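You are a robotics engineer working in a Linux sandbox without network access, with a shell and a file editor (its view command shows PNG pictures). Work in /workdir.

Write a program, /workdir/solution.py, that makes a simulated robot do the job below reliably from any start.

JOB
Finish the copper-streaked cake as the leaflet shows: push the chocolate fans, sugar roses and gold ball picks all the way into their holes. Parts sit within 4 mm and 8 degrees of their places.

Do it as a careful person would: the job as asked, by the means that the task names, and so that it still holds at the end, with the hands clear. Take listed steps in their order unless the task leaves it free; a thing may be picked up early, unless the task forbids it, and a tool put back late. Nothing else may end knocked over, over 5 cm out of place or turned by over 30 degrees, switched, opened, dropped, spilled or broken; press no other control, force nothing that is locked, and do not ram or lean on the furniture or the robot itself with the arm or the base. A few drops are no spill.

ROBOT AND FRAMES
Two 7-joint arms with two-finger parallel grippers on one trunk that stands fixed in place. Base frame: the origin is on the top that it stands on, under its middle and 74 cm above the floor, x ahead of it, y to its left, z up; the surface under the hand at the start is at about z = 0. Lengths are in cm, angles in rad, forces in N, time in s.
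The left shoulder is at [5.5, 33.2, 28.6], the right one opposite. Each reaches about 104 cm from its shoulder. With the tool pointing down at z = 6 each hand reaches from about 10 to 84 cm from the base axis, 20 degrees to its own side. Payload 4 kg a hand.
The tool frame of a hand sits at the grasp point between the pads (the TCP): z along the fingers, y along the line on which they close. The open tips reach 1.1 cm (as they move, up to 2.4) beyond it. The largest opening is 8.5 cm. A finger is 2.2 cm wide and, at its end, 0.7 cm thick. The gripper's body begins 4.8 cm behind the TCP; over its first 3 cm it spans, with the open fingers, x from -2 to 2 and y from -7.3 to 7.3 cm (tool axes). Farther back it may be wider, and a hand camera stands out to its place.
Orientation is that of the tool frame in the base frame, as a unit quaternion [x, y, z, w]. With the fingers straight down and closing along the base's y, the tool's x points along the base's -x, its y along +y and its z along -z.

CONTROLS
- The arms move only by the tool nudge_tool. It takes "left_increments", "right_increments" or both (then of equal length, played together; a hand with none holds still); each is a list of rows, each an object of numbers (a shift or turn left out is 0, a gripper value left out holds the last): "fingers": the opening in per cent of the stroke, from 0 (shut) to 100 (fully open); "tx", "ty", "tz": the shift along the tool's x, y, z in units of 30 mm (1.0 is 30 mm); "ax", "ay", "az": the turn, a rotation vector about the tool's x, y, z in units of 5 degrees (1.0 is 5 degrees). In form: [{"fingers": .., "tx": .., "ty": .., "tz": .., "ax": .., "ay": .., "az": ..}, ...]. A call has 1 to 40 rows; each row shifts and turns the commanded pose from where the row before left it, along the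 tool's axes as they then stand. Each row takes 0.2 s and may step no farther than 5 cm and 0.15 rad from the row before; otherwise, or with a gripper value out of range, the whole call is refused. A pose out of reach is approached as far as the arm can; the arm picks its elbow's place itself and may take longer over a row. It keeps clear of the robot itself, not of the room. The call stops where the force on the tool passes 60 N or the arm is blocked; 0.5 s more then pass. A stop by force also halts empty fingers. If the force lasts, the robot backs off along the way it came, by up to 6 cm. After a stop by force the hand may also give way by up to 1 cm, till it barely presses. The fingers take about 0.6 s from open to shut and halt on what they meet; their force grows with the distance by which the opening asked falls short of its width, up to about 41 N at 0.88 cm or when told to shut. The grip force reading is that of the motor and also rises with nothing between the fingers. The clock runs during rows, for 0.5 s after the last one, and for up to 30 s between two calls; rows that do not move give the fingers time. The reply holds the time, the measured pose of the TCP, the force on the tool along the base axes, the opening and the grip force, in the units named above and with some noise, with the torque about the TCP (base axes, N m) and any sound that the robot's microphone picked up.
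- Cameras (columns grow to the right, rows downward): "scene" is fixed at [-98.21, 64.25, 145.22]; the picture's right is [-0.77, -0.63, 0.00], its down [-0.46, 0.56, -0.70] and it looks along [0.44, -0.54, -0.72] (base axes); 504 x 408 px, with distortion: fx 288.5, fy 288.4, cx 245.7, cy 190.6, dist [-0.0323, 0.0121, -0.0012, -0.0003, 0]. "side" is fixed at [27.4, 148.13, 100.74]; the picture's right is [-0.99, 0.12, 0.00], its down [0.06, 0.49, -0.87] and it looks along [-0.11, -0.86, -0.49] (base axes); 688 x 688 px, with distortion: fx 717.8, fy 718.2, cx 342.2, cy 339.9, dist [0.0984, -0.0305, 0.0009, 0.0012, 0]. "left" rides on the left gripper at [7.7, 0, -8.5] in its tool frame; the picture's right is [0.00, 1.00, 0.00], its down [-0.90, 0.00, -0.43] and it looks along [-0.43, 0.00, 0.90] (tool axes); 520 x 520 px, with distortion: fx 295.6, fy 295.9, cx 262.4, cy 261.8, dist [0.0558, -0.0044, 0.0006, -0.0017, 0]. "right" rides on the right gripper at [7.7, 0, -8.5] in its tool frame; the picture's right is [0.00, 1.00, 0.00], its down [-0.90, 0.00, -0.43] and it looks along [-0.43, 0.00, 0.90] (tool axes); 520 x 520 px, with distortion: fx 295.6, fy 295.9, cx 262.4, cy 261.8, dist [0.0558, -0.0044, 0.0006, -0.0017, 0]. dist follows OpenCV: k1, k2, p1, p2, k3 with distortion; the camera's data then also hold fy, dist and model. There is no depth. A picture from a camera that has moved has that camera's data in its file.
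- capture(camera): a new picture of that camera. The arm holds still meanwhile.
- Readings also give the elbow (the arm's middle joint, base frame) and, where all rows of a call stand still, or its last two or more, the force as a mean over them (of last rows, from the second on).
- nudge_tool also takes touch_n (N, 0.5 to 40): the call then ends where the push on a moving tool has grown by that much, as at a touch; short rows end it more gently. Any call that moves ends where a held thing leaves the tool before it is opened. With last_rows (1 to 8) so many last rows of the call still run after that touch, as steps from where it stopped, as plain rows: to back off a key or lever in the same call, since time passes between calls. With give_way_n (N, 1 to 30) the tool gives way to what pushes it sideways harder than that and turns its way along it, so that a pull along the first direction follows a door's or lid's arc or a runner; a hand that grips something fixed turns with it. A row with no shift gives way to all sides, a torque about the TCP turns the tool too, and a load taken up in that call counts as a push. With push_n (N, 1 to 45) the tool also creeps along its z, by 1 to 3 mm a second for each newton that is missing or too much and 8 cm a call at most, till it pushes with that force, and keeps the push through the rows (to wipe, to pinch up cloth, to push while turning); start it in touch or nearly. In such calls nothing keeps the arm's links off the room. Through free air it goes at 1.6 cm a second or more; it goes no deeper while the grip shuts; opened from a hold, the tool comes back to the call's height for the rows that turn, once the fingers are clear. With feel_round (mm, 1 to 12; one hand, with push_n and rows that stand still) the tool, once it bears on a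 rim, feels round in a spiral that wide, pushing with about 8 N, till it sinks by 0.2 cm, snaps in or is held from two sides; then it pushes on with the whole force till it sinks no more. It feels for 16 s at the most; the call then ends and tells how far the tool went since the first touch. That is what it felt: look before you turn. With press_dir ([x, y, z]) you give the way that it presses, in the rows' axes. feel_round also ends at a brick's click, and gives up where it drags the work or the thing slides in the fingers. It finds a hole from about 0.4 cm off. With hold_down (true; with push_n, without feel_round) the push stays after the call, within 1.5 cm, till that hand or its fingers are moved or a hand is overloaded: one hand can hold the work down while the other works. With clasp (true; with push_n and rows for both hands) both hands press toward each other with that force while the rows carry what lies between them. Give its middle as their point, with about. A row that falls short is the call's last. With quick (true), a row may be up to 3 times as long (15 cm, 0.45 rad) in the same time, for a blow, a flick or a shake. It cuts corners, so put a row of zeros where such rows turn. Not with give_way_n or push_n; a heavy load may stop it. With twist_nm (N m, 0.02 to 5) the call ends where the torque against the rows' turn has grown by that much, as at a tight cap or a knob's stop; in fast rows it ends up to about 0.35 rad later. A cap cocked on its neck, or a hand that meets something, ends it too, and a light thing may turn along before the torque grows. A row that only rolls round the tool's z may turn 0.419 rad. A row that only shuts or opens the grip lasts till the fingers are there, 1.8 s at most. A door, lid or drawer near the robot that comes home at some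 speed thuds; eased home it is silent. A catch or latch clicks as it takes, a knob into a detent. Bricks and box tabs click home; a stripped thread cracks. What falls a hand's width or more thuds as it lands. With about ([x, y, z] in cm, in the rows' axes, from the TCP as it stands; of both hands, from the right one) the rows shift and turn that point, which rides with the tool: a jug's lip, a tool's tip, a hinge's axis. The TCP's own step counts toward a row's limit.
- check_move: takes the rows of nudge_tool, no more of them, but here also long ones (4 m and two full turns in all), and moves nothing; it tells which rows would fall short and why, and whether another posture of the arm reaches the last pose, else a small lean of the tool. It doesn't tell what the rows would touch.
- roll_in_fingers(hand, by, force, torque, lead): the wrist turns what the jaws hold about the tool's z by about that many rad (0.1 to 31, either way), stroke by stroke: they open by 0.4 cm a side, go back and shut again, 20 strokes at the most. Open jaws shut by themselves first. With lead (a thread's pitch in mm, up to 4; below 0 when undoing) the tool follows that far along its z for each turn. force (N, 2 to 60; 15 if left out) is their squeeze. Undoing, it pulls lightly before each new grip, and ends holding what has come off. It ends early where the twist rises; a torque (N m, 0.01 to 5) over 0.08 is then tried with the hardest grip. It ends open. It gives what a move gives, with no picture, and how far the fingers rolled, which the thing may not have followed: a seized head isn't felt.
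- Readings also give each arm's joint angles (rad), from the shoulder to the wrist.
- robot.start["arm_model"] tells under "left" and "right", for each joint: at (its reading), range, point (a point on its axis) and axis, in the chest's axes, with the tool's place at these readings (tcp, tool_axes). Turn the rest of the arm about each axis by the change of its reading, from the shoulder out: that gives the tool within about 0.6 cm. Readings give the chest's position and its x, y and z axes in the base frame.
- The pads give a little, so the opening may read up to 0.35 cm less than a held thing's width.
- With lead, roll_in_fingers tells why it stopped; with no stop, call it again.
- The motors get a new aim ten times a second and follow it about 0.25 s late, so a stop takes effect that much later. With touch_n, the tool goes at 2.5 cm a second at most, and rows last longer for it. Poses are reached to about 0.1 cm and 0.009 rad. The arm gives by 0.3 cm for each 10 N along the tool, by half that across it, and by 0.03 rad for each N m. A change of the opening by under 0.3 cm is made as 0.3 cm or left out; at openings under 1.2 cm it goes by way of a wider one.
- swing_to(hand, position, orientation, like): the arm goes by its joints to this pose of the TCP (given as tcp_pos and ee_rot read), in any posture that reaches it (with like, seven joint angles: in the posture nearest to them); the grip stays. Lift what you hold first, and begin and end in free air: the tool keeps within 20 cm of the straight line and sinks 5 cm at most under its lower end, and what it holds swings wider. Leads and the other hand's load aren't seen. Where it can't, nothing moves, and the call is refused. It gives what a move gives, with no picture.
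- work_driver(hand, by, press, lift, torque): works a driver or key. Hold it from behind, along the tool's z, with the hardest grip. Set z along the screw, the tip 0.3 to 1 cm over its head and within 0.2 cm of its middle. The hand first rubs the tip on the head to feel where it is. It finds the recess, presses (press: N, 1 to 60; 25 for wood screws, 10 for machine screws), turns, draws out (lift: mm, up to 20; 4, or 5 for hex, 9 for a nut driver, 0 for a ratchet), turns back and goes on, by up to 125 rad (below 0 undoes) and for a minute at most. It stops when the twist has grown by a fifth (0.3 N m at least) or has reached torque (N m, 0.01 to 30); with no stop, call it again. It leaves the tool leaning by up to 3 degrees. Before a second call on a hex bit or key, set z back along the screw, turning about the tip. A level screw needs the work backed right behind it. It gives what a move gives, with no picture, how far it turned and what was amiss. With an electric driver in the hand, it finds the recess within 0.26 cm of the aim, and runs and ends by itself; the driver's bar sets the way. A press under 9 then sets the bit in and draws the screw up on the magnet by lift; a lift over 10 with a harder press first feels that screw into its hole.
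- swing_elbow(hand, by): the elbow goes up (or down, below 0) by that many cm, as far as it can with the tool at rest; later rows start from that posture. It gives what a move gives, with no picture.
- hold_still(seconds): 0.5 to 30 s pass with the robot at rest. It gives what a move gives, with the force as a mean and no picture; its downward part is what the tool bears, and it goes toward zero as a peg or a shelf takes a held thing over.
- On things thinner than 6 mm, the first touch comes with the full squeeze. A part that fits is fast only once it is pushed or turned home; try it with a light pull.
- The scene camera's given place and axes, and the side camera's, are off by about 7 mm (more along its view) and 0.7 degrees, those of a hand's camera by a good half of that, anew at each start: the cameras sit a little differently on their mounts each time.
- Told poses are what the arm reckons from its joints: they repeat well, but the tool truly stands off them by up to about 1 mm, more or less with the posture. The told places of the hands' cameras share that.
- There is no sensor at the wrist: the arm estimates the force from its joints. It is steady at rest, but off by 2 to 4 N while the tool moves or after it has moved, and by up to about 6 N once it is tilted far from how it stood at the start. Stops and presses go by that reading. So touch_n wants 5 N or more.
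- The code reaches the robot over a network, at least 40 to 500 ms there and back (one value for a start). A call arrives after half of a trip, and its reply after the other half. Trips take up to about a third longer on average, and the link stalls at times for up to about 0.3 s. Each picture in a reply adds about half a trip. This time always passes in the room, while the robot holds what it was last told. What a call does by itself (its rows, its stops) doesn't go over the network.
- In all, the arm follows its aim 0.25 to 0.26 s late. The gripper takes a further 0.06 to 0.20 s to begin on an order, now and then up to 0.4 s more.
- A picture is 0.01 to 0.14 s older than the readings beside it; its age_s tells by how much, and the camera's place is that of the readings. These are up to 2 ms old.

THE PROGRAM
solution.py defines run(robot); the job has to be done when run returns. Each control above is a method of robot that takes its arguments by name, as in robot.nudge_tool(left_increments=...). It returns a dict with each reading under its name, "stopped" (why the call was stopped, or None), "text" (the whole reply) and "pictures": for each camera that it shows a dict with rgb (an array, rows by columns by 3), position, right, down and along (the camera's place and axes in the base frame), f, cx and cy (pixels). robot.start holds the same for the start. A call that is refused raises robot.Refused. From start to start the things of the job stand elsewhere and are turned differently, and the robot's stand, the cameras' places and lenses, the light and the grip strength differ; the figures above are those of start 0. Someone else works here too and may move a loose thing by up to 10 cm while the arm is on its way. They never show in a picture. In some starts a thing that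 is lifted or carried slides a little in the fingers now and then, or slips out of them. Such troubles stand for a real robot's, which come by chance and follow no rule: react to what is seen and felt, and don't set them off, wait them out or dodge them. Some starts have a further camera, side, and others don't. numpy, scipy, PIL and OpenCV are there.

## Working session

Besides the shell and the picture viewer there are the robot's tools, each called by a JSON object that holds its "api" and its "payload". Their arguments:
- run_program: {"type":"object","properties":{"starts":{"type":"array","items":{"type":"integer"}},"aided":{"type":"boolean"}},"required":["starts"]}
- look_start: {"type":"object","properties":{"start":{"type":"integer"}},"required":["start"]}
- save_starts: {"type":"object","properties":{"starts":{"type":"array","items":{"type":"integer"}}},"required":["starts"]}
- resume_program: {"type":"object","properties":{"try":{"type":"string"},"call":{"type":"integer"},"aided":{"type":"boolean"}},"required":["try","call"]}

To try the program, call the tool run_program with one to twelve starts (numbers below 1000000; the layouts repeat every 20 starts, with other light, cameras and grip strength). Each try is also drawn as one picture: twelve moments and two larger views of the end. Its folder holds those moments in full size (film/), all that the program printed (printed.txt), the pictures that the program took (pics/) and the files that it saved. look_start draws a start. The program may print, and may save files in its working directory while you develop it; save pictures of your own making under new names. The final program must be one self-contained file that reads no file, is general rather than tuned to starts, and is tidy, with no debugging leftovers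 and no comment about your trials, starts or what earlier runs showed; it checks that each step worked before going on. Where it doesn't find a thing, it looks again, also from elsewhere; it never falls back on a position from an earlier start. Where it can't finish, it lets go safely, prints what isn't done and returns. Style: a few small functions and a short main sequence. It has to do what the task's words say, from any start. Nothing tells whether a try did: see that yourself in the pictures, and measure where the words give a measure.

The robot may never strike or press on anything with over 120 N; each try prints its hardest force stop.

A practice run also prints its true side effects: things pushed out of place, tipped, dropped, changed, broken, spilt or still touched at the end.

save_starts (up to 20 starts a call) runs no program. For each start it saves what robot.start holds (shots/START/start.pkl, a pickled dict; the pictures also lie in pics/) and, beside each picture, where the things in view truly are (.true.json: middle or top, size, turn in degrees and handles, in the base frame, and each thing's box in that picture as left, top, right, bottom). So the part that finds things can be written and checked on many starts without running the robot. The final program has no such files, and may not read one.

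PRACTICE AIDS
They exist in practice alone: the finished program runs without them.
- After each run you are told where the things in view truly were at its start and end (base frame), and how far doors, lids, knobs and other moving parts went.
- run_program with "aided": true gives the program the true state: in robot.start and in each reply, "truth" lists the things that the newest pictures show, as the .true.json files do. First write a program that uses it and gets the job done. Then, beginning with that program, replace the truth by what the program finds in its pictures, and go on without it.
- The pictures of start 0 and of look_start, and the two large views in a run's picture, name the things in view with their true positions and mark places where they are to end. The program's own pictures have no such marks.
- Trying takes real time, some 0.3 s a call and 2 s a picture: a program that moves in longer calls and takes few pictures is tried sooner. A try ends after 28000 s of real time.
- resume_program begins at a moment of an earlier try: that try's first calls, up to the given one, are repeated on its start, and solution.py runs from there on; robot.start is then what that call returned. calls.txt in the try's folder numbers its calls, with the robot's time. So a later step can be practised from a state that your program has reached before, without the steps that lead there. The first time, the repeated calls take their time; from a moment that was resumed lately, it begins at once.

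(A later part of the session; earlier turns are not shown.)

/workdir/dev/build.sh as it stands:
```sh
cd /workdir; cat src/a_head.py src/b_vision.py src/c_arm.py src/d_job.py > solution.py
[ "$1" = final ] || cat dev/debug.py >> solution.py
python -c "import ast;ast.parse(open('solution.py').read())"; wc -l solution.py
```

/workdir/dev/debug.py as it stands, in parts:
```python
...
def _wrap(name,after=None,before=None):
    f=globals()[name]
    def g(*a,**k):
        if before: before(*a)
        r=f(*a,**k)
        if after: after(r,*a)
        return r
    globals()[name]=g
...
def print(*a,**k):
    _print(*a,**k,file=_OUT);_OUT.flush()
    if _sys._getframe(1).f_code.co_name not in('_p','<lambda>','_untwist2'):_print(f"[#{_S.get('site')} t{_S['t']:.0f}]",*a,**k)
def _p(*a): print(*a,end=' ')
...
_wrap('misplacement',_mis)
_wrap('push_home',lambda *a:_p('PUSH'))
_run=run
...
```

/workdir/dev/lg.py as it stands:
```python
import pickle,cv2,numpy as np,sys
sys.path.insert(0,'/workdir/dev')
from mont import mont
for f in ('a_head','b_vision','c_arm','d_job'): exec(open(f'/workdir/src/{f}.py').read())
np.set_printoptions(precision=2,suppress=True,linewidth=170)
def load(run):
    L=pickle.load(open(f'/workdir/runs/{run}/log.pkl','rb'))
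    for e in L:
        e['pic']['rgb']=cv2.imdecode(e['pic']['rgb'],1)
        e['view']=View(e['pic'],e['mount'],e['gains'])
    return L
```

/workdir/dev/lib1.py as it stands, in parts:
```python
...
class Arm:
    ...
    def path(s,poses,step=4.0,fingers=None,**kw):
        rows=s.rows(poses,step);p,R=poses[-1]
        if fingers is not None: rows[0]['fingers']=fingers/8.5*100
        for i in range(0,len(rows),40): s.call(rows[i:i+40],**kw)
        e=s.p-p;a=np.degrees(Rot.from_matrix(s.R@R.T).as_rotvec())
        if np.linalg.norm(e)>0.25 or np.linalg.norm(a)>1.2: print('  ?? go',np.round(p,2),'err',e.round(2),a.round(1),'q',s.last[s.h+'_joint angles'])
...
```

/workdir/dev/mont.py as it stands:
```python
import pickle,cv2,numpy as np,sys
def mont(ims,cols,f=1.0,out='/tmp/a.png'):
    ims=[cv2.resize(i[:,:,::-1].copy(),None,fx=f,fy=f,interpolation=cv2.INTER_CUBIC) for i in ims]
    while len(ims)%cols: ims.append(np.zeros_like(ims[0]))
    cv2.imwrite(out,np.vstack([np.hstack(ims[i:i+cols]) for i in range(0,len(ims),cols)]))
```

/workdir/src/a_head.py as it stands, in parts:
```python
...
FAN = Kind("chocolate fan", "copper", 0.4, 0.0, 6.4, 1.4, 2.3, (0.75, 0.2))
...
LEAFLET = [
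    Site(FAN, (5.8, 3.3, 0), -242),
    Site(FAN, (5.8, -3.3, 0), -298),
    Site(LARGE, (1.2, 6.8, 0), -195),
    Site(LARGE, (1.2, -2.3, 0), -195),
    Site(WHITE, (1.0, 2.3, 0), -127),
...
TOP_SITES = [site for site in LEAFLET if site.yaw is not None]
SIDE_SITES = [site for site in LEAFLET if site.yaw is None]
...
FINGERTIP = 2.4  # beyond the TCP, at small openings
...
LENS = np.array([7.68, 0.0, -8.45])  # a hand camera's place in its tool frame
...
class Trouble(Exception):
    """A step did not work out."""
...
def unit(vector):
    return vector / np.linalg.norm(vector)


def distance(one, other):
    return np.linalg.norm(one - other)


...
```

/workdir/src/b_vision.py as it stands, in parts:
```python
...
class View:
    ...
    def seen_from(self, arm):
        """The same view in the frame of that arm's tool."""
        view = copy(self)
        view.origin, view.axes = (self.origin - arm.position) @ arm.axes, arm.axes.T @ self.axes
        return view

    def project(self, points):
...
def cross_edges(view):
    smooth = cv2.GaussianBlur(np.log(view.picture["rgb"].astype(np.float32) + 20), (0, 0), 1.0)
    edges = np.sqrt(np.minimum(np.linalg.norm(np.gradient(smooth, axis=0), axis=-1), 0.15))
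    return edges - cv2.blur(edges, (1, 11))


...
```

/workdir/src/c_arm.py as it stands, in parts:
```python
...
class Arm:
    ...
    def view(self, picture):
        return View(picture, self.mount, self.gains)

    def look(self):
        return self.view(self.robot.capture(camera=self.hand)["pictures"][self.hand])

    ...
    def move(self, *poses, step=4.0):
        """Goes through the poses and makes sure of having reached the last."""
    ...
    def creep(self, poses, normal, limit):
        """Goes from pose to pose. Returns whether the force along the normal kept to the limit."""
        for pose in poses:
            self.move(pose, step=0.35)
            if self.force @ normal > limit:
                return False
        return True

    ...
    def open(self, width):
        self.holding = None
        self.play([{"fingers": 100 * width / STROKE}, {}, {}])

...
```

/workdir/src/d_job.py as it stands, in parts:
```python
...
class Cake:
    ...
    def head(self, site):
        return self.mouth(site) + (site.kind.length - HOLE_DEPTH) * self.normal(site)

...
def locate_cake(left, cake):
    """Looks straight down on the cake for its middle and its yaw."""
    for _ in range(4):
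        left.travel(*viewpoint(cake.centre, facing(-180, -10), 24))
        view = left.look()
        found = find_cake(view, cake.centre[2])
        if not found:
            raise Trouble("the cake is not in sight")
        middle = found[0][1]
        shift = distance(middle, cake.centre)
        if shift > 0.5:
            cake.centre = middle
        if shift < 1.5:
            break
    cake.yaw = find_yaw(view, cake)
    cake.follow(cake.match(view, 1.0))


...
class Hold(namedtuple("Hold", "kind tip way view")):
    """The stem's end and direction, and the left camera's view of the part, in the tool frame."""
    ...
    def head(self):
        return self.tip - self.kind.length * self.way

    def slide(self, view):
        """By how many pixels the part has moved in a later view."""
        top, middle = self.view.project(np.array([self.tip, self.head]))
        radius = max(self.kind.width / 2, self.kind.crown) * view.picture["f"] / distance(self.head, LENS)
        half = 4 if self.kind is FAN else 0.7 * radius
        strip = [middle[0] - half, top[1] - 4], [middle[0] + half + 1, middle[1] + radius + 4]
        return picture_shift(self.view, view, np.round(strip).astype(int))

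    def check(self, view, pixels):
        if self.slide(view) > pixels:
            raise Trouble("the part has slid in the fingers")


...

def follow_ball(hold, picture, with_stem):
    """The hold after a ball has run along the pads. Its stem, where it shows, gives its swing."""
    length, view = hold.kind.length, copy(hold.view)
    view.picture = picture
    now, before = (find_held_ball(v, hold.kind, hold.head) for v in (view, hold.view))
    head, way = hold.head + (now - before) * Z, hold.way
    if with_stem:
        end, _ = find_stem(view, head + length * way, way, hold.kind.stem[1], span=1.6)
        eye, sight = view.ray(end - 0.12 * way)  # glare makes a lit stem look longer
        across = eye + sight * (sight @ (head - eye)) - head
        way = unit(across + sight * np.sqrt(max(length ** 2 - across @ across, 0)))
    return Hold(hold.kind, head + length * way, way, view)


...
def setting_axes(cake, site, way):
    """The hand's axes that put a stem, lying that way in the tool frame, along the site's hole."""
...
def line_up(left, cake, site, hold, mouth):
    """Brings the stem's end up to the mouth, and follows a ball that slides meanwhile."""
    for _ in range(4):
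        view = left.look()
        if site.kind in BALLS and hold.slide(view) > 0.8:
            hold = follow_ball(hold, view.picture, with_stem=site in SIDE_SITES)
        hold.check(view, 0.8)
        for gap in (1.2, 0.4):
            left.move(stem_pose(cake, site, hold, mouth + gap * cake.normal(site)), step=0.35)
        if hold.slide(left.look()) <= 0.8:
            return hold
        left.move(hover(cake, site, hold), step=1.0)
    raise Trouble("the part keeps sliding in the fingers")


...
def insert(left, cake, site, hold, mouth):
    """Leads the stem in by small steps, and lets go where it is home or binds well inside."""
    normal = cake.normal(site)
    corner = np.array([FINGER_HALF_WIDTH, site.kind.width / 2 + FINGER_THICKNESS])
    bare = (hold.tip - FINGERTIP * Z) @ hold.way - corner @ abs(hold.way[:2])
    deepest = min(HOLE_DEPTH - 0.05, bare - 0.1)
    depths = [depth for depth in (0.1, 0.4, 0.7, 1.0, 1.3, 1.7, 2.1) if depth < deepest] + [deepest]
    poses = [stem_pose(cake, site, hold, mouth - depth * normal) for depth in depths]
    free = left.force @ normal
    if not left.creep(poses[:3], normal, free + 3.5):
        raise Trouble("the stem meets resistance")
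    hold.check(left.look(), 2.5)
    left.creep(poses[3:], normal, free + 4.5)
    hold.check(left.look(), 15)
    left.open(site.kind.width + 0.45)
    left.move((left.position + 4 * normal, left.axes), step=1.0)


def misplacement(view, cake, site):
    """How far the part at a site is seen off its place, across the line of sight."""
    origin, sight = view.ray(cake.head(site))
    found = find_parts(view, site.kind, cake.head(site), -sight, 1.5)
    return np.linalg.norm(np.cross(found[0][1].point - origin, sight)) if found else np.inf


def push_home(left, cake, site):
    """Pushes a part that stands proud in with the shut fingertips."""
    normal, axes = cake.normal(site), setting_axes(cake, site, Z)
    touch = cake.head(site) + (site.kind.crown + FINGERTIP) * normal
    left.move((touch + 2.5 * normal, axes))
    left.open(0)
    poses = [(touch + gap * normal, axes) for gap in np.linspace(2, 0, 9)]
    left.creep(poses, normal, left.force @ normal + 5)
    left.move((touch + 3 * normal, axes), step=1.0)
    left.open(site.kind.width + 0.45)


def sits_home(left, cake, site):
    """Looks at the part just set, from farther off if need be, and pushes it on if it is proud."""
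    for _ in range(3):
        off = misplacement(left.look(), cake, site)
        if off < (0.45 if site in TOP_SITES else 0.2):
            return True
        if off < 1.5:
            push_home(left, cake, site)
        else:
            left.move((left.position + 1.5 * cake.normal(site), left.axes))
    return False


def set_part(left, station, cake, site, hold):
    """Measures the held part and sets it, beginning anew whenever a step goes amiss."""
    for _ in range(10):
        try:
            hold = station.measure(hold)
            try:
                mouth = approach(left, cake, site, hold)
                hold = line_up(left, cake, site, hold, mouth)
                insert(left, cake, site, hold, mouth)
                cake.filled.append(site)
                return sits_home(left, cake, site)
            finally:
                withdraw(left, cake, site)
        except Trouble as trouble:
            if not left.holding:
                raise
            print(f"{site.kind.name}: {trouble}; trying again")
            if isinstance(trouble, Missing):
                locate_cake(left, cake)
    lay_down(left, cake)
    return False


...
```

View /tmp/a.png

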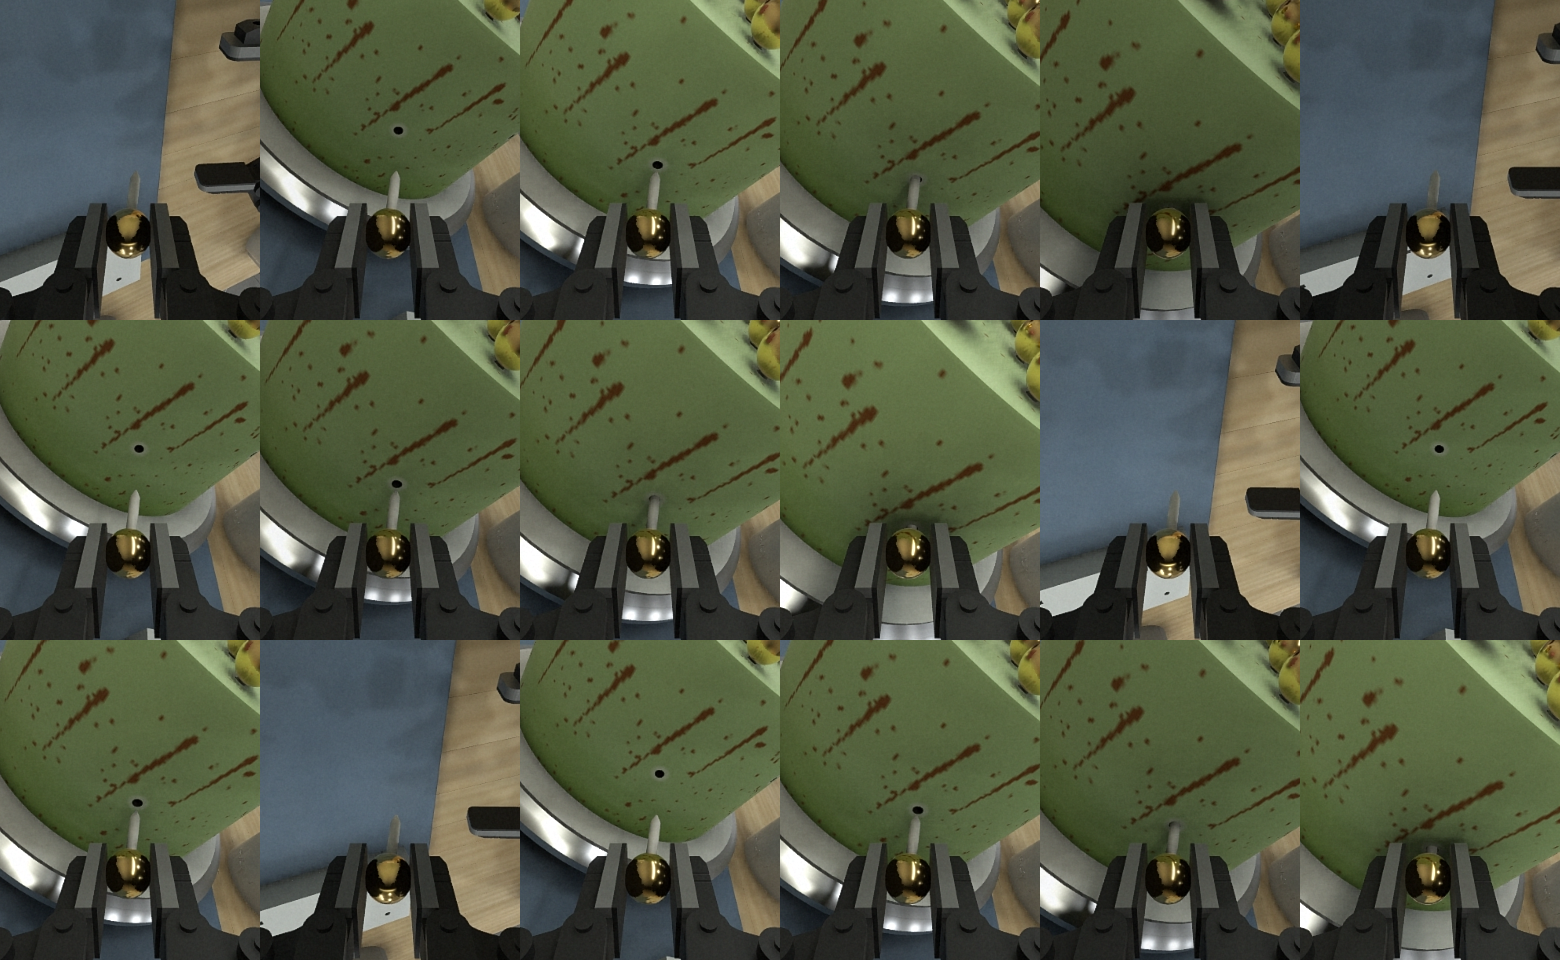

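```bash
cd /workdir; cat > /tmp/t.py <<'E'
exec(open('/workdir/dev/lg.py').read())
import glob,os
def score(before,after,strip):
    (left, top), (right, bottom) = strip
    reach = 20
    match = cv2.matchTemplate(cross_edges(after)[top - reach:bottom + reach, left:right],
                              cross_edges(before)[top:bottom, left:right], cv2.TM_CCOEFF_NORMED)[:, 0]
    b=np.argmax(match); return b-reach,match[b]
class A: pass
def tool(e):
    a=A();a.position=e['p'];a.axes=e['R'];return e['view'].seen_from(a)
def strip(h):
    top, middle = h.view.project(np.array([h.tip, h.head]))
    radius = max(h.kind.width / 2, h.kind.crown) * h.view.picture["f"] / distance(h.head, LENS)
    half = 4 if h.kind is FAN else 0.7 * radius
    return np.round([[middle[0] - half, top[1] - 4], [middle[0] + half + 1, middle[1] + radius + 4]]).astype(int)
rows=[]
for d in sorted(glob.glob('runs/019*')+glob.glob('runs/020*')):
    run=os.path.basename(d);L=load(run);h=None;prev=None
    for i,e in enumerate(L):
        if e['fn']=='measure': mv=tool(e)
        if 'hold' in e: h=Hold(LEAFLET[e['site']].kind,*e['hold'],mv)
        if e['fn']=='insert':
            if L[i-1]['fn']=='insert':
                a=score(h.view,e['view'],strip(h));b=score(L[i-1]['view'],e['view'],strip(h))
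                rows.append((run,e['site'],'deep',a,b))
            else:
                a=score(h.view,e['view'],strip(h));b=score(L[i-1]['view'],e['view'],strip(h))
                rows.append((run,e['site'],'first',a,b))
for k in('first','deep'):
    R=[r for r in rows if r[2]==k]
    for j in(3,4):
        s=np.array([r[j] for r in R]);print(k,j,len(s),'score pct',np.percentile(s[:,1],[0,2,10,50]).round(2),'nshift>1',(abs(s[:,0])>1).sum())
    for r in R:
        if abs(r[3][0])>1 or abs(r[4][0])>1 or r[3][1]<0.25: print('  ',r[:3],r[3][0],round(float(r[3][1]),2),r[4][0],round(float(r[4][1]),2))
E
python /tmp/t.py
```

```text
first 3 138 score pct [0.15 0.18 0.25 0.36] nshift>1 14
first 4 138 score pct [0.42 0.49 0.56 0.67] nshift>1 1
   ('019_start14', 9, 'first') 2 0.26 0 0.6
   ('019_start14', 11, 'first') 0 0.24 0 0.66
   ('019_start16', 10, 'first') 6 0.18 0 0.64
   ('019_start17', 2, 'first') 16 0.16 2 0.42
   ('019_start17', 2, 'first') 0 0.25 0 0.64
   ('019_start17', 3, 'first') 5 0.29 0 0.5
   ('019_start17', 4, 'first') 0 0.24 0 0.7
   ('019_start17', 7, 'first') 6 0.29 0 0.63
   ('019_start17', 11, 'first') 2 0.15 0 0.63
   ('020_start18', 10, 'first') 3 0.23 0 0.65
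   ('020_start18', 11, 'first') 2 0.29 0 0.7
   ('020_start19', 11, 'first') 0 0.17 0 0.61
   ('020_start24', 8, 'first') 3 0.38 0 0.68
   ('020_start24', 11, 'first') 5 0.28 0 0.76
   ('020_start27', 10, 'first') 6 0.23 0 0.58
   ('020_start27', 11, 'first') 3 0.25 0 0.67
   ('020_start29', 1, 'first') 0 0.22 0 0.69
   ('020_start29', 2, 'first') 0 0.2 0 0.69
   ('020_start29', 3, 'first') 5 0.26 0 0.54
   ('020_start29', 7, 'first') 1 0.24 0 0.67
   ('020_start29', 10, 'first') 5 0.22 0 0.6
   ('020_start29', 11, 'first') 0 0.21 0 0.69
   ('020_start31', 10, 'first') 0 0.24 0 0.64
deep 3 136 score pct [0.11 0.15 0.2  0.31] nshift>1 14
deep 4 136 score pct [0.31 0.38 0.42 0.55] nshift>1 2
   ('019_start14', 3, 'deep') 5 0.27 6 0.31
   ('019_start14', 8, 'deep') 1 0.23 0 0.44
   ('019_start14', 9, 'deep') 3 0.25 0 0.46
   ('019_start14', 10, 'deep') 1 0.23 0 0.48
   ('019_start14', 11, 'deep') -1 0.21 0 0.55
   ('019_start16', 10, 'deep') 8 0.17 0 0.52
   ('019_start17', 3, 'deep') 4 0.22 0 0.42
   ('019_start17', 4, 'deep') 0 0.19 0 0.65
   ('019_start17', 7, 'deep') 5 0.29 0 0.56
   ('019_start17', 8, 'deep') 1 0.17 0 0.38
   ('019_start17', 9, 'deep') 1 0.21 0 0.4
   ('019_start17', 10, 'deep') 0 0.2 0 0.48
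   ('019_start17', 11, 'deep') 1 0.18 0 0.58
   ('020_start18', 9, 'deep') 1 0.25 0 0.37
   ('020_start18', 10, 'deep') 3 0.23 0 0.53
   ('020_start18', 11, 'deep') 2 0.26 0 0.64
   ('020_start19', 8, 'deep') 1 0.24 0 0.43
   ('020_start19', 10, 'deep') 1 0.14 0 0.44
   ('020_start19', 10, 'deep') 0 0.15 0 0.43
   ('020_start19', 10, 'deep') 1 0.14 0 0.43
   ('020_start19', 10, 'deep') 1 0.11 0 0.39
   ('020_start19', 10, 'deep') 0 0.15 0 0.39
   ('020_start19', 11, 'deep') 0 0.22 0 0.57
   ('020_start20', 10, 'deep') 0 0.21 0 0.47
   ('020_start22', 2, 'deep') 1 0.21 0 0.46
   ('020_start22', 8, 'deep') 1 0.19 0 0.39
   ('020_start24', 8, 'deep') 4 0.24 0 0.38
   ('020_start24', 11, 'deep') 5 0.26 0 0.67
   ('020_start27', 2, 'deep') 4 0.28 4 0.36
   ('020_start27', 8, 'deep') 0 0.25 0 0.38
   ('020_start27', 10, 'deep') 5 0.19 0 0.49
   ('020_start27', 11, 'deep') 2 0.22 0 0.51
   ('020_start29', 3, 'deep') 5 0.22 1 0.4
   ('020_start29', 8, 'deep') 1 0.19 0 0.39
   ('020_start29', 10, 'deep') 6 0.17 0 0.43
   ('020_start29', 11, 'deep') 0 0.2 0 0.58
   ('020_start31', 10, 'deep') 0 0.23 0 0.42
```

```bash
cd /workdir; for s in 20 22 24 29 27; do echo == $s; grep -v ^stock runs/020_start$s/trace.txt | awk '/^#1 |^#0 |^#10 |^#11 |^\|/' | cut -c1-520; done
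```

```text
== 20
#0 t60 | tip [-0.01 -0.06 -0.03] tilt [0.8 0.2] N 24.2 hole [ 0.03  0.03 -0.  ] yaw -0.3 <0.1> <0.0> 0.9 1.2 0.6 <0.0> 0.5 0.4 1.1 0.9 0.0 <0.0> off 0.05 [35.0, 33.3, 17.8] 0 
#1 t108 | tip [-0.06  0.03 -0.12] tilt [-0.1  0.2] N 23.8 hole [ 0.04  0.01 -0.  ] yaw -0.5 <0.0> <0.2> 0.9 1.5 0.7 <0.2> 1.6 1.0 1.2 1.1 1.1 <0.1> off 0.06 [35.0, 26.7, 17.8] 0 
#10 t535 | tip [ 0.05  0.38 -0.19] tilt [-6.9  0.4] N 6.3 UNTWIST [-0.13  0.95 -1.13  1.74  0.47  0.82 -0.98] -> [-1.39  0.03 -0.3   1.87  0.01  1.24  1.08] 13.0 None hole [-0.01 -0.04  0.05] yaw -77.5 <0.1> <0.1> <0.1> -4.6 -4.2 -4.4 <0.4> -5.0 -4.0 -5.0 -5.6 -5.6 <0.5> off 0.24 [30.7, 40.0, 9.8] 92 -5.3 -5.9 -4.3 -4.5 -4.6 -5.0 -4.8 -6.4 -5.4 PUSH off 0.20 [30.8, 40.0, 9.8] 92 -5.4 -5.5 -6.2 -5.9 -7.1 -5.9 -5.3 -5.7 -4.4 PUSH off 0.18 [30.7, 39.9, 9.8] 92 
#11 t631 | tip [ 0.09  0.25 -0.13] tilt [-3.  -0.4] N 6.3 UNTWIST [-0.06  0.85 -0.96  1.75  0.25  0.77 -0.8 ] -> [-1.19  0.03 -0.1   1.88  0.    1.23  1.1 ] 12.6 None hole [ 0.11 -0.14  0.01] yaw -76.8 <0.4> <0.4> <0.0> -0.9 small ball pick: the stem meets resistance; trying again
| tip [ 0.04  0.24 -0.07] tilt [-3.8 -0.8] N 5.9 UNTWIST [-2.02 -0.85 -2.09  1.73 -1.14  1.43  0.36] -> [-1.39  0.03 -0.29  1.88  0.01  1.23  1.1 ] 9.7 None hole [ 0.06 -0.08  0.07] yaw -76.9 <0.3> <0.3> <0.1> -5.2 -5.1 -5.5 <0.1> -6.0 -5.5 -6.2 -5.5 -4.8 <0.0> off 0.12 [23.1, 37.8, 12.2] 92 
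== 22
#0 t63 | tip [ 0.03  0.08 -0.15] tilt [-0.  -0.1] N 24.6 hole [ 0.03  0.08 -0.  ] yaw -0.5 <0.3> <0.2> 0.0 2.2 2.1 <0.0> -1.2 -0.1 3.1 2.4 2.6 <0.2> off 0.30 [35.1, 33.3, 17.8] 1 
#1 t114 | tip [ 0.08  0.03 -0.07] tilt [0.3 0.2] N 24.8 hole [ 0.19  0.14 -0.  ] yaw -1.0 <0.0> <0.1> 4.5 chocolate fan: the stem meets resistance; trying again
| tip [ 0.06  0.05 -0.03] tilt [0.4 0.5] N 24.9 hole [0.16 0.1  0.  ] yaw -1.0 <0.0> <0.1> -0.6 0.5 2.6 <0.0> 1.6 2.2 3.2 3.4 3.7 <0.3> off 0.41 [35.2, 26.7, 17.8] 2 
#10 t622 | tip [ 0.17  0.25 -0.14] tilt [-3.5  0.1] N 9.1 UNTWIST [ 0.85  0.66  0.54  1.79 -0.95  1.11  0.26] -> [-0.37 -0.01  0.75  1.91 -0.    1.24  1.12] 13.1 None hole [-0.01 -0.05  0.  ] yaw -76.8 <0.3> <0.3> <0.3> 0.6 -0.8 -0.5 <0.3> -0.9 -0.7 -0.2 1.8 2.1 <0.6> off 0.02 [30.7, 39.8, 9.8] 92 
#11 t692 | tip [ 0.09  0.13 -0.14] tilt [-0.9 -1. ] N 8.3 UNTWIST [ 0.34  0.63 -0.23  1.76 -0.5   0.83 -0.12] -> [-0.48  0.    0.63  1.9   0.    1.24  1.11] 10.0 None hole [ 0.08 -0.1   0.01] yaw -76.7 <0.3> <0.3> <0.1> 0.8 1.9 0.6 <0.3> 0.4 -0.5 0.0 2.4 4.7 <0.3> off 0.04 [23.2, 37.8, 12.2] 92 
== 24
#0 t69 | tip [ 0.03 -0.13  0.04] tilt [ 1.2 -0.3] N 28.7 hole [ 0.02 -0.08  0.  ] yaw 0.6 <7.5> chocolate fan: the part has slid in the fingers; trying again
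| tip [-0.08 -0.13  1.02] tilt [ 0.8 -0.1] N 28.0 hole [ 0.03 -0.1   0.  ] yaw 0.6 <0.1> <0.1> -1.5 -0.3 1.0 <0.0> 1.3 1.1 0.8 1.0 0.9 <0.1> off 0.09 [35.0, 33.3, 17.8] 0 
#1 t146 | tip [ 0.09 -0.08  0.11] tilt [0.7 0.1] N 28.1 hole [-0.11 -0.08 -0.  ] yaw 0.7 <0.3> <0.3> -0.9 -0.2 1.7 <0.3> 1.5 0.7 -0.3 1.5 1.2 <0.2> off 0.30 [34.9, 26.7, 17.8] 2 
#10 t666 | tip [-0.12  0.02 -0.01] tilt [-1.7 -1.7] N 10.2 UNTWIST [-0.09  0.85 -0.96  1.76  0.24  0.76 -0.76] -> [-1.16  0.02 -0.05  1.88 -0.    1.24  1.1 ] 14.4 None hole [-0.01 -0.07 -0.01] yaw -77.1 <0.4> <0.4> <0.1> 1.9 1.9 0.8 <0.0> 2.1 3.4 1.9 1.6 2.6 <0.2> off 0.14 [30.6, 39.9, 9.8] 92 
#11 t745 | tip [-0.06  0.05  0.02] tilt [-1.5 -1.1] N 8.5 UNTWIST [ 0.02  0.76 -0.76  1.75 -0.    0.76 -0.55] -> [-1.22  0.02 -0.13  1.88  0.01  1.24  1.09] 10.2 None hole [ 0.07 -0.09 -0.05] yaw -76.5 <5.7> FOLLOW [-0.21 -0.04 -0.35] tilt [ 0.7 -3.4] <0.0> <0.0> 3.4 2.9 3.1 <0.0> 3.7 3.1 2.5 2.4 2.9 <0.0> off 0.18 [23.0, 38.1, 12.2] 92 
== 29
#0 t56 | tip [ 0.06 -0.11 -0.17] tilt [0.1 0.8] N 37.7 hole [ 0.01 -0.05  0.  ] yaw 0.3 <0.2> <0.1> -0.3 0.1 0.8 <0.3> 1.0 1.2 1.6 2.1 2.4 <0.4> off 0.21 [34.9, 33.3, 17.8] 2 
#1 t100 | tip [ 0.01 -0.09 -0.17] tilt [-0.1  0.8] N 37.8 hole [-0.08 -0.05 -0.  ] yaw 0.5 <0.3> <0.3> -0.4 1.0 1.1 <0.4> 1.6 1.7 2.4 2.1 3.2 <0.2> off 0.26 [34.9, 26.7, 17.8] 2 
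#10 t494 | tip [-0.12  0.1  -0.44] tilt [-2.4 -0.7] N 7.7 UNTWIST [-0.07  0.86 -0.96  1.72  0.25  0.78 -0.79] -> [-1.31  0.03 -0.23  1.87  0.01  1.24  1.09] 11.9 None hole [-0.02 -0.1   0.01] yaw -77.8 <5.0> FOLLOW [-0.08 -0.16 -0.37] tilt [ 2.4 -1.4] <0.0> <0.1> 2.4 2.7 2.6 <0.1> 2.5 1.1 2.1 1.2 <0.4> off 0.41 [30.9, 40.3, 9.8] 92 2.2 1.8 1.4 1.5 1.1 1.9 1.4 3.7 3.9 PUSH off 0.20 [30.8, 39.9, 9.8] 92 
#11 t568 | tip [-0.18  0.02 -0.3 ] tilt [-1.  -1.5] N 7.9 UNTWIST [-0.05  0.85 -0.92  1.72  0.2   0.78 -0.74] -> [-1.46  0.03 -0.37  1.87  0.02  1.24  1.09] 12.2 None hole [ 0.07 -0.09 -0.02] yaw -77.2 <0.3> <0.3> <0.2> 3.0 3.5 3.2 <0.1> 2.7 2.8 2.8 3.4 3.5 <0.3> off 0.11 [23.2, 38.1, 12.2] 92 
== 27
#0 t58 | tip [ 0.03 -0.07  0.28] tilt [ 0.6 -1.6] N 17.7 hole [ 0.   -0.05 -0.  ] yaw 0.3 <0.4> <0.5> -0.4 0.3 1.4 <0.4> 0.4 -1.5 1.8 0.6 -0.1 <0.5> off 0.01 [35.0, 33.3, 17.8] 0 
#1 t105 | tip [ 0.18 -0.1  -0.07] tilt [0.7 0.5] N 17.8 hole [-0.04 -0.06 -0.  ] yaw 0.5 <0.0> <0.1> 0.0 1.4 1.3 <0.0> 0.9 1.3 1.7 0.7 1.6 <0.1> off 0.13 [35.0, 26.7, 17.8] 1 
#10 t522 | tip [ 0.    0.22 -0.39] tilt [-2.9 -0.6] N 5.7 UNTWIST [-0.07  0.85 -0.95  1.75  0.23  0.77 -0.77] -> [-1.3   0.03 -0.2   1.89  0.    1.23  1.1 ] 12.4 None hole [-0.01 -0.04 -0.02] yaw -77.6 <5.0> FOLLOW [-0.25 -0.06 -0.34] tilt [ 0.9 -3.9] <0.0> <0.2> -0.3 0.2 -0.6 <0.2> 2.0 0.3 -0.3 0.2 <0.2> off 0.46 [31.0, 40.5, 9.7] 93 1.3 2.1 -0.2 -0.0 -0.8 0.2 1.9 3.1 6.2 PUSH off 0.20 [30.8, 39.9, 9.8] 92 
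#11 t602 | tip [-0.2   0.14 -0.04] tilt [-1.9 -2.9] N 6.6 UNTWIST [-0.05  0.82 -0.91  1.75  0.18  0.76 -0.72] -> [-1.31  0.03 -0.22  1.87  0.01  1.24  1.09] 12.4 None hole [ 0.05 -0.07 -0.03] yaw -77.2 <2.8> FOLLOW [-0.17 -0.08 -0.18] tilt [ 1.2 -2.6] <0.0> <0.1> -1.7 -0.6 -1.0 <0.0> 0.5 -0.4 -0.4 -2.6 -3.1 <0.2> off 0.14 [23.2, 38.1, 12.2] 92 
```

```bash
cd /workdir; ls start0 start0/pics shots | head -50; python - <<'E'
import json,glob
f=sorted(glob.glob('shots/*/pics/*side*.true.json'))[0]
print(f); d=json.load(open(f))
for t in (d if isinstance(d,list) else d.get('things',d)): print(t)
E
```

```text
shots:
0
1
10
11
12
13
14
15
16
17
18
19
2
3
4
5
6
7
8
9

start0:
pics

start0/pics:
000_left.json
000_left.png
000_right.json
000_right.png
000_scene.json
000_scene.png
000_side.json
000_side.png
shots/0/pics/000_side.true.json
{'name': 'copper-streaked cake', 'centre': [29.2, 30.0, 10.4], 'size': [24.4, 24.4, 12.3], 'yaw': -90.0, 'tilt': 0, 'foot_top_z': [4.2, 16.5], 'box': [200, 392, 319, 511]}
{'name': 'copper chocolate fan', 'centre': [24.1, 7.0, 5.3], 'size': [5.8, 0.4, 7.8], 'yaw': -90.0, 'tilt': 2, 'foot_top_z': [1.4, 9.2], 'box': [278, 382, 281, 394]}
{'name': 'copper chocolate fan', 'centre': [24.1, -2.0, 5.3], 'size': [5.8, 0.4, 7.8], 'yaw': -90.0, 'tilt': 2, 'foot_top_z': [1.4, 9.2], 'box': [277, 362, 279, 387]}
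{'name': 'large gold ball pick', 'centre': [23.9, 65.1, 4.3], 'size': [3.2, 3.2, 5.8], 'yaw': -90.0, 'tilt': 2, 'foot_top_z': [1.3, 7.3], 'box': [288, 589, 307, 609]}
{'name': 'large gold ball pick', 'centre': [24.0, 58.1, 4.3], 'size': [3.2, 3.2, 5.8], 'yaw': -90.0, 'tilt': 2, 'foot_top_z': [1.3, 7.3], 'box': [285, 556, 303, 576]}
{'name': 'white sugar rose', 'centre': [18.4, 9.5, 3.9], 'size': [3.3, 3.3, 5.0], 'yaw': -90.0, 'tilt': 2, 'foot_top_z': [1.4, 6.5], 'box': [299, 399, 312, 410]}
{'name': 'pink sugar rose', 'centre': [18.6, 2.6, 3.9], 'size': [3.3, 3.3, 5.0], 'yaw': -90.0, 'tilt': 2, 'foot_top_z': [1.3, 6.5], 'box': [294, 383, 309, 395]}
{'name': 'pink sugar rose', 'centre': [18.6, -4.4, 3.9], 'size': [3.3, 3.3, 5.0], 'yaw': -90.0, 'tilt': 2, 'foot_top_z': [1.3, 6.5], 'box': [292, 368, 307, 379]}
{'name': 'small gold ball pick', 'centre': [23.9, 51.0, 3.7], 'size': [2.0, 2.0, 4.6], 'yaw': -90.0, 'tilt': 2, 'foot_top_z': [1.4, 6.1], 'box': [287, 532, 299, 546]}
{'name': 'small gold ball pick', 'centre': [18.5, 49.1, 3.7], 'size': [2.0, 2.0, 4.6], 'yaw': -90.0, 'tilt': 2, 'foot_top_z': [1.4, 6.1], 'box': [316, 522, 326, 535]}
{'name': 'small gold ball pick', 'centre': [18.5, 54.9, 3.7], 'size': [2.0, 2.0, 4.6], 'yaw': -90.0, 'tilt': 3, 'foot_top_z': [1.3, 6.1], 'box': [319, 545, 330, 558]}
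{'name': 'small gold ball pick', 'centre': [18.5, 60.7, 3.7], 'size': [2.0, 2.0, 4.6], 'yaw': -90.0, 'tilt': 2, 'foot_top_z': [1.4, 6.1], 'box': [322, 571, 334, 584]}
{'name': 'small gold ball pick', 'centre': [18.5, 66.5, 3.7], 'size': [2.0, 2.0, 4.6], 'yaw': -90.0, 'tilt': 2, 'foot_top_z': [1.4, 6.1], 'box': [326, 598, 338, 613]}
{'name': 'cake topper leaflet', 'centre': [60.0, -5.4, 13.3], 'size': [42.0, 19.3, 26.5], 'yaw': -89.0, 'tilt': 0, 'foot_top_z': [0.0, 26.5], 'box': [125, 326, 176, 453]}
{'name': 'low turntable platter', 'centre': [29.2, 30.0, 3.7], 'handles': [[16.0, 30.0, 3.7]], 'moves': 'turns', 'axis': [0.0, 0.0, 1.0], 'pivot': [29.2, 30.0, 3.7], 'now': -0.0, 'shut_open': [0.0, 360.0], 'box': [194, 442, 326, 519]}
{'name': 'cake topper board', 'centre': [31.7, 30.0, 1.7], 'size': [80.0, 33.0, 3.4], 'yaw': -90.0, 'tilt': 0, 'foot_top_z': [0.0, 3.4], 'box': [145, 373, 354, 666]}
```

View /workdir/start0/pics/000_side.png

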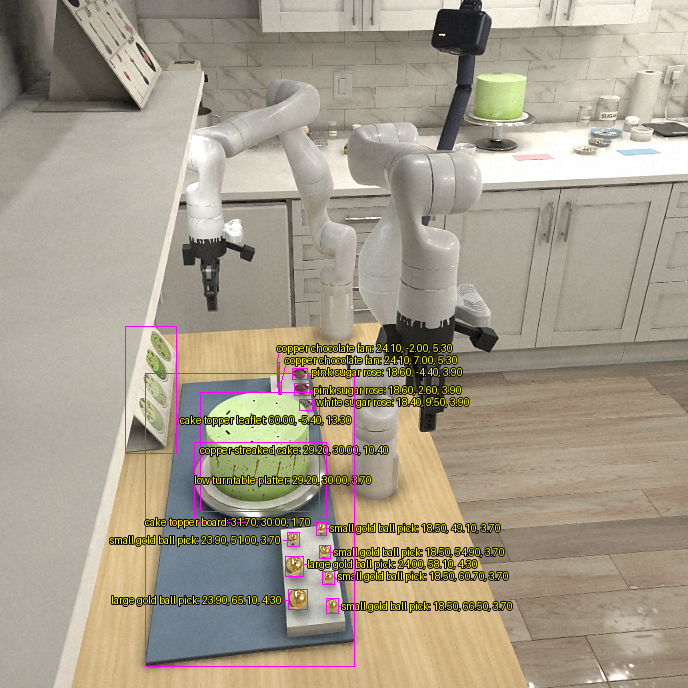

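```bash
cd /workdir; cat > /tmp/t.py <<'E'
exec(open('/workdir/dev/lg.py').read())
import glob,os
C=np.array([29.22,29.97])
for d in sorted(glob.glob('runs/019*')+glob.glob('runs/020*')):
    M=pickle.load(open(d+'/mov.pkl','rb'))
    for s,z in((10,9.8),(11,12.2)):
        ms=[m for m in M if m['site']==s and m['fn']=='creep']
        groups=[];last=-9
        for m in ms:
            if m['t']-last>4.5: groups.append([])
            groups[-1].append(m);last=m['t']
        out=[]
        for g in groups[-3:]:
            m=g[-1]
            T=[t for t in m['truth'] if t['name'].startswith('small') and abs(t['centre'][2]-z)<0.5]
            ck=[t for t in m['truth'] if 'streaked' in t['name']]
            if not T: continue
            t=min(T,key=lambda t:distance(np.array(t['centre']),m['p']))
            tip=m['p']+FINGERTIP*m['R'][:,2]
            n=unit(np.r_[np.array(t['centre'][:2])-C,0])
            out.append('w%.1f ball %.2f finger %.2f dF %.1f'%(m['w'],np.linalg.norm(t['centre'][:2]-C),(tip[:2]-C)@n[:2],(m['F']-g[0]['F'])@n))
        print(d[5:],s,' | '.join(out))
E
python /tmp/t.py
```

```text
019_start14 10 
019_start14 11 
019_start16 10 
019_start16 11 
019_start17 10 
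019_start17 11 
020_start18 10 w1.9 ball 10.50 finger 10.62 dF 1.3 | w0.0 ball 10.09 finger 12.38 dF 1.9
020_start18 11 w1.9 ball 9.94 finger 10.48 dF 0.8
020_start19 10 w1.9 ball 10.44 finger 10.82 dF -0.6 | w1.9 ball 10.44 finger 10.83 dF 0.2 | w0.0 ball 10.24 finger 12.50 dF 2.1
020_start19 11 w1.9 ball 9.96 finger 10.79 dF 0.7
020_start20 10 w1.9 ball 10.15 finger 10.81 dF -1.1 | w0.0 ball 10.15 finger 12.38 dF -0.1 | w0.0 ball 10.04 finger 12.32 dF 1.0
020_start20 11 w1.9 ball 12.52 finger 13.20 dF 0.0 | w1.9 ball 9.94 finger 10.65 dF 0.4
020_start22 10 w1.9 ball 9.94 finger 10.66 dF 1.4
020_start22 11 w1.9 ball 9.88 finger 10.53 dF 3.9
020_start24 10 w1.9 ball 9.94 finger 10.70 dF 0.7
020_start24 11 w1.9 ball 10.24 finger 10.57 dF -0.4
020_start27 10 w1.9 ball 10.68 finger 10.65 dF 0.4 | w0.0 ball 10.25 finger 12.50 dF 4.9
020_start27 11 w1.9 ball 10.12 finger 10.52 dF -1.4
020_start29 10 w1.9 ball 10.47 finger 10.51 dF -1.2 | w0.0 ball 10.05 finger 12.36 dF 1.7
020_start29 11 w1.9 ball 10.12 finger 10.53 dF 0.4
020_start31 10 w1.9 ball 10.04 finger 10.65 dF 0.1
020_start31 11 w1.9 ball 10.02 finger 10.83 dF 0.7
```

```bash
cd /workdir; cat > /tmp/t.py <<'E'
exec(open('/workdir/dev/lg.py').read())
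import glob,os
def score(before,after,strip):
    (left, top), (right, bottom) = strip
    reach = 20
    match = cv2.matchTemplate(cross_edges(after)[top - reach:bottom + reach, left:right],
                              cross_edges(before)[top:bottom, left:right], cv2.TM_CCOEFF_NORMED)[:, 0]
    b=np.argmax(match); o=match.copy();o[max(b-3,0):b+4]=-1
    return b-reach,match[b],match[b]-o.max()
class A: pass
def tool(e):
    a=A();a.position=e['p'];a.axes=e['R'];return e['view'].seen_from(a)
def strip(h):
    top, middle = h.view.project(np.array([h.tip, h.head]))
    radius = max(h.kind.width / 2, h.kind.crown) * h.view.picture["f"] / distance(h.head, LENS)
    half = 4 if h.kind is FAN else 0.7 * radius
    return np.round([[middle[0] - half, top[1] - 4], [middle[0] + half + 1, middle[1] + radius + 4]]).astype(int)
rows=[]
for d in sorted(glob.glob('runs/019*')+glob.glob('runs/020*')):
    run=os.path.basename(d);L=load(run);h=None;prev=None
    for i,e in enumerate(L):
        if e['fn']=='measure': mv=tool(e)
        if 'hold' in e: h=Hold(LEAFLET[e['site']].kind,*e['hold'],mv)
        if e['fn']=='line_up':
            k=h.kind.name+(' side' if e['site']>9 else '')
            if L[i-1]['fn']!='line_up': rows.append((k,'hover',*score(h.view,e['view'],strip(h))))
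            else:
                rows.append((k,'near/st',*score(h.view,e['view'],strip(h))))
                rows.append((k,'near/prev',*score(L[i-1]['view'],e['view'],strip(h))))
for k in sorted({r[:2] for r in rows}):
    s=np.array([r[2:] for r in rows if r[:2]==k]);print(k,len(s),'score',np.percentile(s[:,1],[0,10,50]).round(2),'margin',np.percentile(s[:,2],[0,10,50]).round(2),'shifts',s[abs(s[:,0])>0,0])
E
python /tmp/t.py
```

```text
('chocolate fan', 'hover') 30 score [0.23 0.34 0.44] margin [0.   0.06 0.2 ] shifts [ -4.  -6.  -4.  -3. -13.  -1.  -7.  -1.]
('chocolate fan', 'near/prev') 25 score [0.65 0.74 0.85] margin [0.42 0.46 0.6 ] shifts [-5.]
('chocolate fan', 'near/st') 25 score [0.31 0.35 0.45] margin [0.04 0.08 0.17] shifts [-5. -5. -1. -1.]
('large ball pick', 'hover') 23 score [0.19 0.3  0.36] margin [0.13 0.23 0.31] shifts [13.  6.  7.]
('large ball pick', 'near/prev') 23 score [0.49 0.55 0.6 ] margin [0.42 0.47 0.53] shifts []
('large ball pick', 'near/st') 23 score [0.19 0.27 0.32] margin [0.11 0.2  0.25] shifts [13.  6.  6.]
('pink rose', 'hover') 24 score [0.39 0.41 0.51] margin [0.31 0.32 0.42] shifts [1.]
('pink rose', 'near/prev') 23 score [0.66 0.69 0.74] margin [0.57 0.57 0.65] shifts []
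('pink rose', 'near/st') 23 score [0.36 0.42 0.5 ] margin [0.29 0.32 0.41] shifts []
('small ball pick', 'hover') 33 score [0.26 0.32 0.38] margin [0.18 0.19 0.27] shifts [3. 2. 3.]
('small ball pick', 'near/prev') 35 score [0.48 0.52 0.61] margin [0.37 0.41 0.51] shifts [4.]
('small ball pick', 'near/st') 35 score [0.26 0.3  0.35] margin [0.17 0.18 0.26] shifts [3. 6. 6. 6. 1. 1. 3. 1. 1.]
('small ball pick side', 'hover') 28 score [0.16 0.18 0.23] margin [0.06 0.1  0.15] shifts [-1.  7.  1.  1.  4.  3. -1. -1.  6.  5.  3.  5. -1.]
('small ball pick side', 'near/prev') 28 score [0.46 0.49 0.54] margin [0.36 0.4  0.46] shifts []
('small ball pick side', 'near/st') 28 score [0.14 0.22 0.25] margin [0.03 0.12 0.17] shifts [ 8.  2.  3.  2.  1.  5.  6.  3.  5. -1.]
('white rose', 'hover') 13 score [0.29 0.32 0.45] margin [0.15 0.23 0.35] shifts [1. 9.]
('white rose', 'near/prev') 11 score [0.66 0.71 0.76] margin [0.57 0.61 0.65] shifts []
('white rose', 'near/st') 11 score [0.24 0.33 0.45] margin [0.17 0.26 0.35] shifts []
```

```bash
cd /workdir; cp -r src /tmp/src_v3; python - <<'E'
p='src/d_job.py';s=open(p).read()
def rep(a,b):
    global s
    assert s.count(a)==1,a
    s=s.replace(a,b)
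rep('''    def check(self, view, pixels):
        if self.slide(view) > pixels:
            raise Trouble("the part has slid in the fingers")
''','''    def showing(self, view):
        """The same hold, with the picture of a later view."""
        later = copy(self.view)
        later.picture = view.picture
        return self._replace(view=later)

    def checked(self, view, pixels):
        if self.slide(view) > pixels:
            raise Trouble("the part has slid in the fingers")
        return self.showing(view)
''')
rep('''def follow_ball(hold, picture, with_stem):''','''def follow_ball(hold, view, with_stem):''')
rep('''    length, view = hold.kind.length, copy(hold.view)
    view.picture = picture
''','''    length, view = hold.kind.length, hold.showing(view).view
''')
rep('''follow_ball(hold, view.picture, with_stem=site in SIDE_SITES)
        hold.check(view, 0.8)
''','''follow_ball(hold, view, with_stem=site in SIDE_SITES)
        hold = hold.checked(view, 0.8)
''')
rep('''        if hold.slide(left.look()) <= 0.8:
            return hold
''','''        view = left.look()
        if hold.slide(view) <= 0.8:
            return hold.showing(view)
''')
rep('''    hold.check(left.look(), 2.5)
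''','''    hold = hold.checked(left.look(), 2.5)
''')
rep('''    hold.check(left.look(), 15)
''','''    hold.checked(left.look(), 15)
''')
a=s.index('def push_home');b=s.index('def set_part')
s=s[:a]+'''def push_home(left, cake, site):
    """Pushes the part in with the shut fingertips. Returns whether they got all the way."""
    normal, axes = cake.normal(site), setting_axes(cake, site, Z)
    home = cake.head(site) + (site.kind.crown + FINGERTIP - 0.1) * normal
    left.move((home + 2.5 * normal, axes))
    left.open(0)
    gaps = (2.0, 1.6, 1.2, 0.9, 0.65, 0.45, 0.3, 0.2, 0.1, 0.0)
    left.creep([(home + gap * normal, axes) for gap in gaps], normal, left.force @ normal + 5)
    shortfall = (left.position - home) @ normal
    left.move((home + 3 * normal, axes), step=1.0)
    left.open(site.kind.width + 0.45)
    return shortfall < 0.25


def see_home(left, cake, site):
    """Looks at the part just set and pushes it on if need be. Returns whether it sits home.

    On top its weight takes it the rest of the way; in the cake's side it always needs a push.
    """
    driven = site in TOP_SITES
    for _ in range(5):
        off = misplacement(left.look(), cake, site)
        if driven and off < 0.45:
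            return True
        if off < 1.5:
            driven = push_home(left, cake, site)
        else:
            left.move((left.position + 1.0 * cake.normal(site), left.axes))
    return False


'''+s[b:]
rep('return sits_home(left, cake, site)','return see_home(left, cake, site)')
open(p,'w').write(s)
p='dev/debug.py';s=open(p).read()
rep("_wrap('push_home',lambda *a:_p('PUSH'))","_wrap('push_home',lambda r,*a:_p('PUSH',r))")
open(p,'w').write(s)
E
sh dev/build.sh; df -h /workdir | tail -1; du -sh runs
```

```text
1082 solution.py
/dev/vda        252G  4.6G   77G   6% /
3.1G	runs
```

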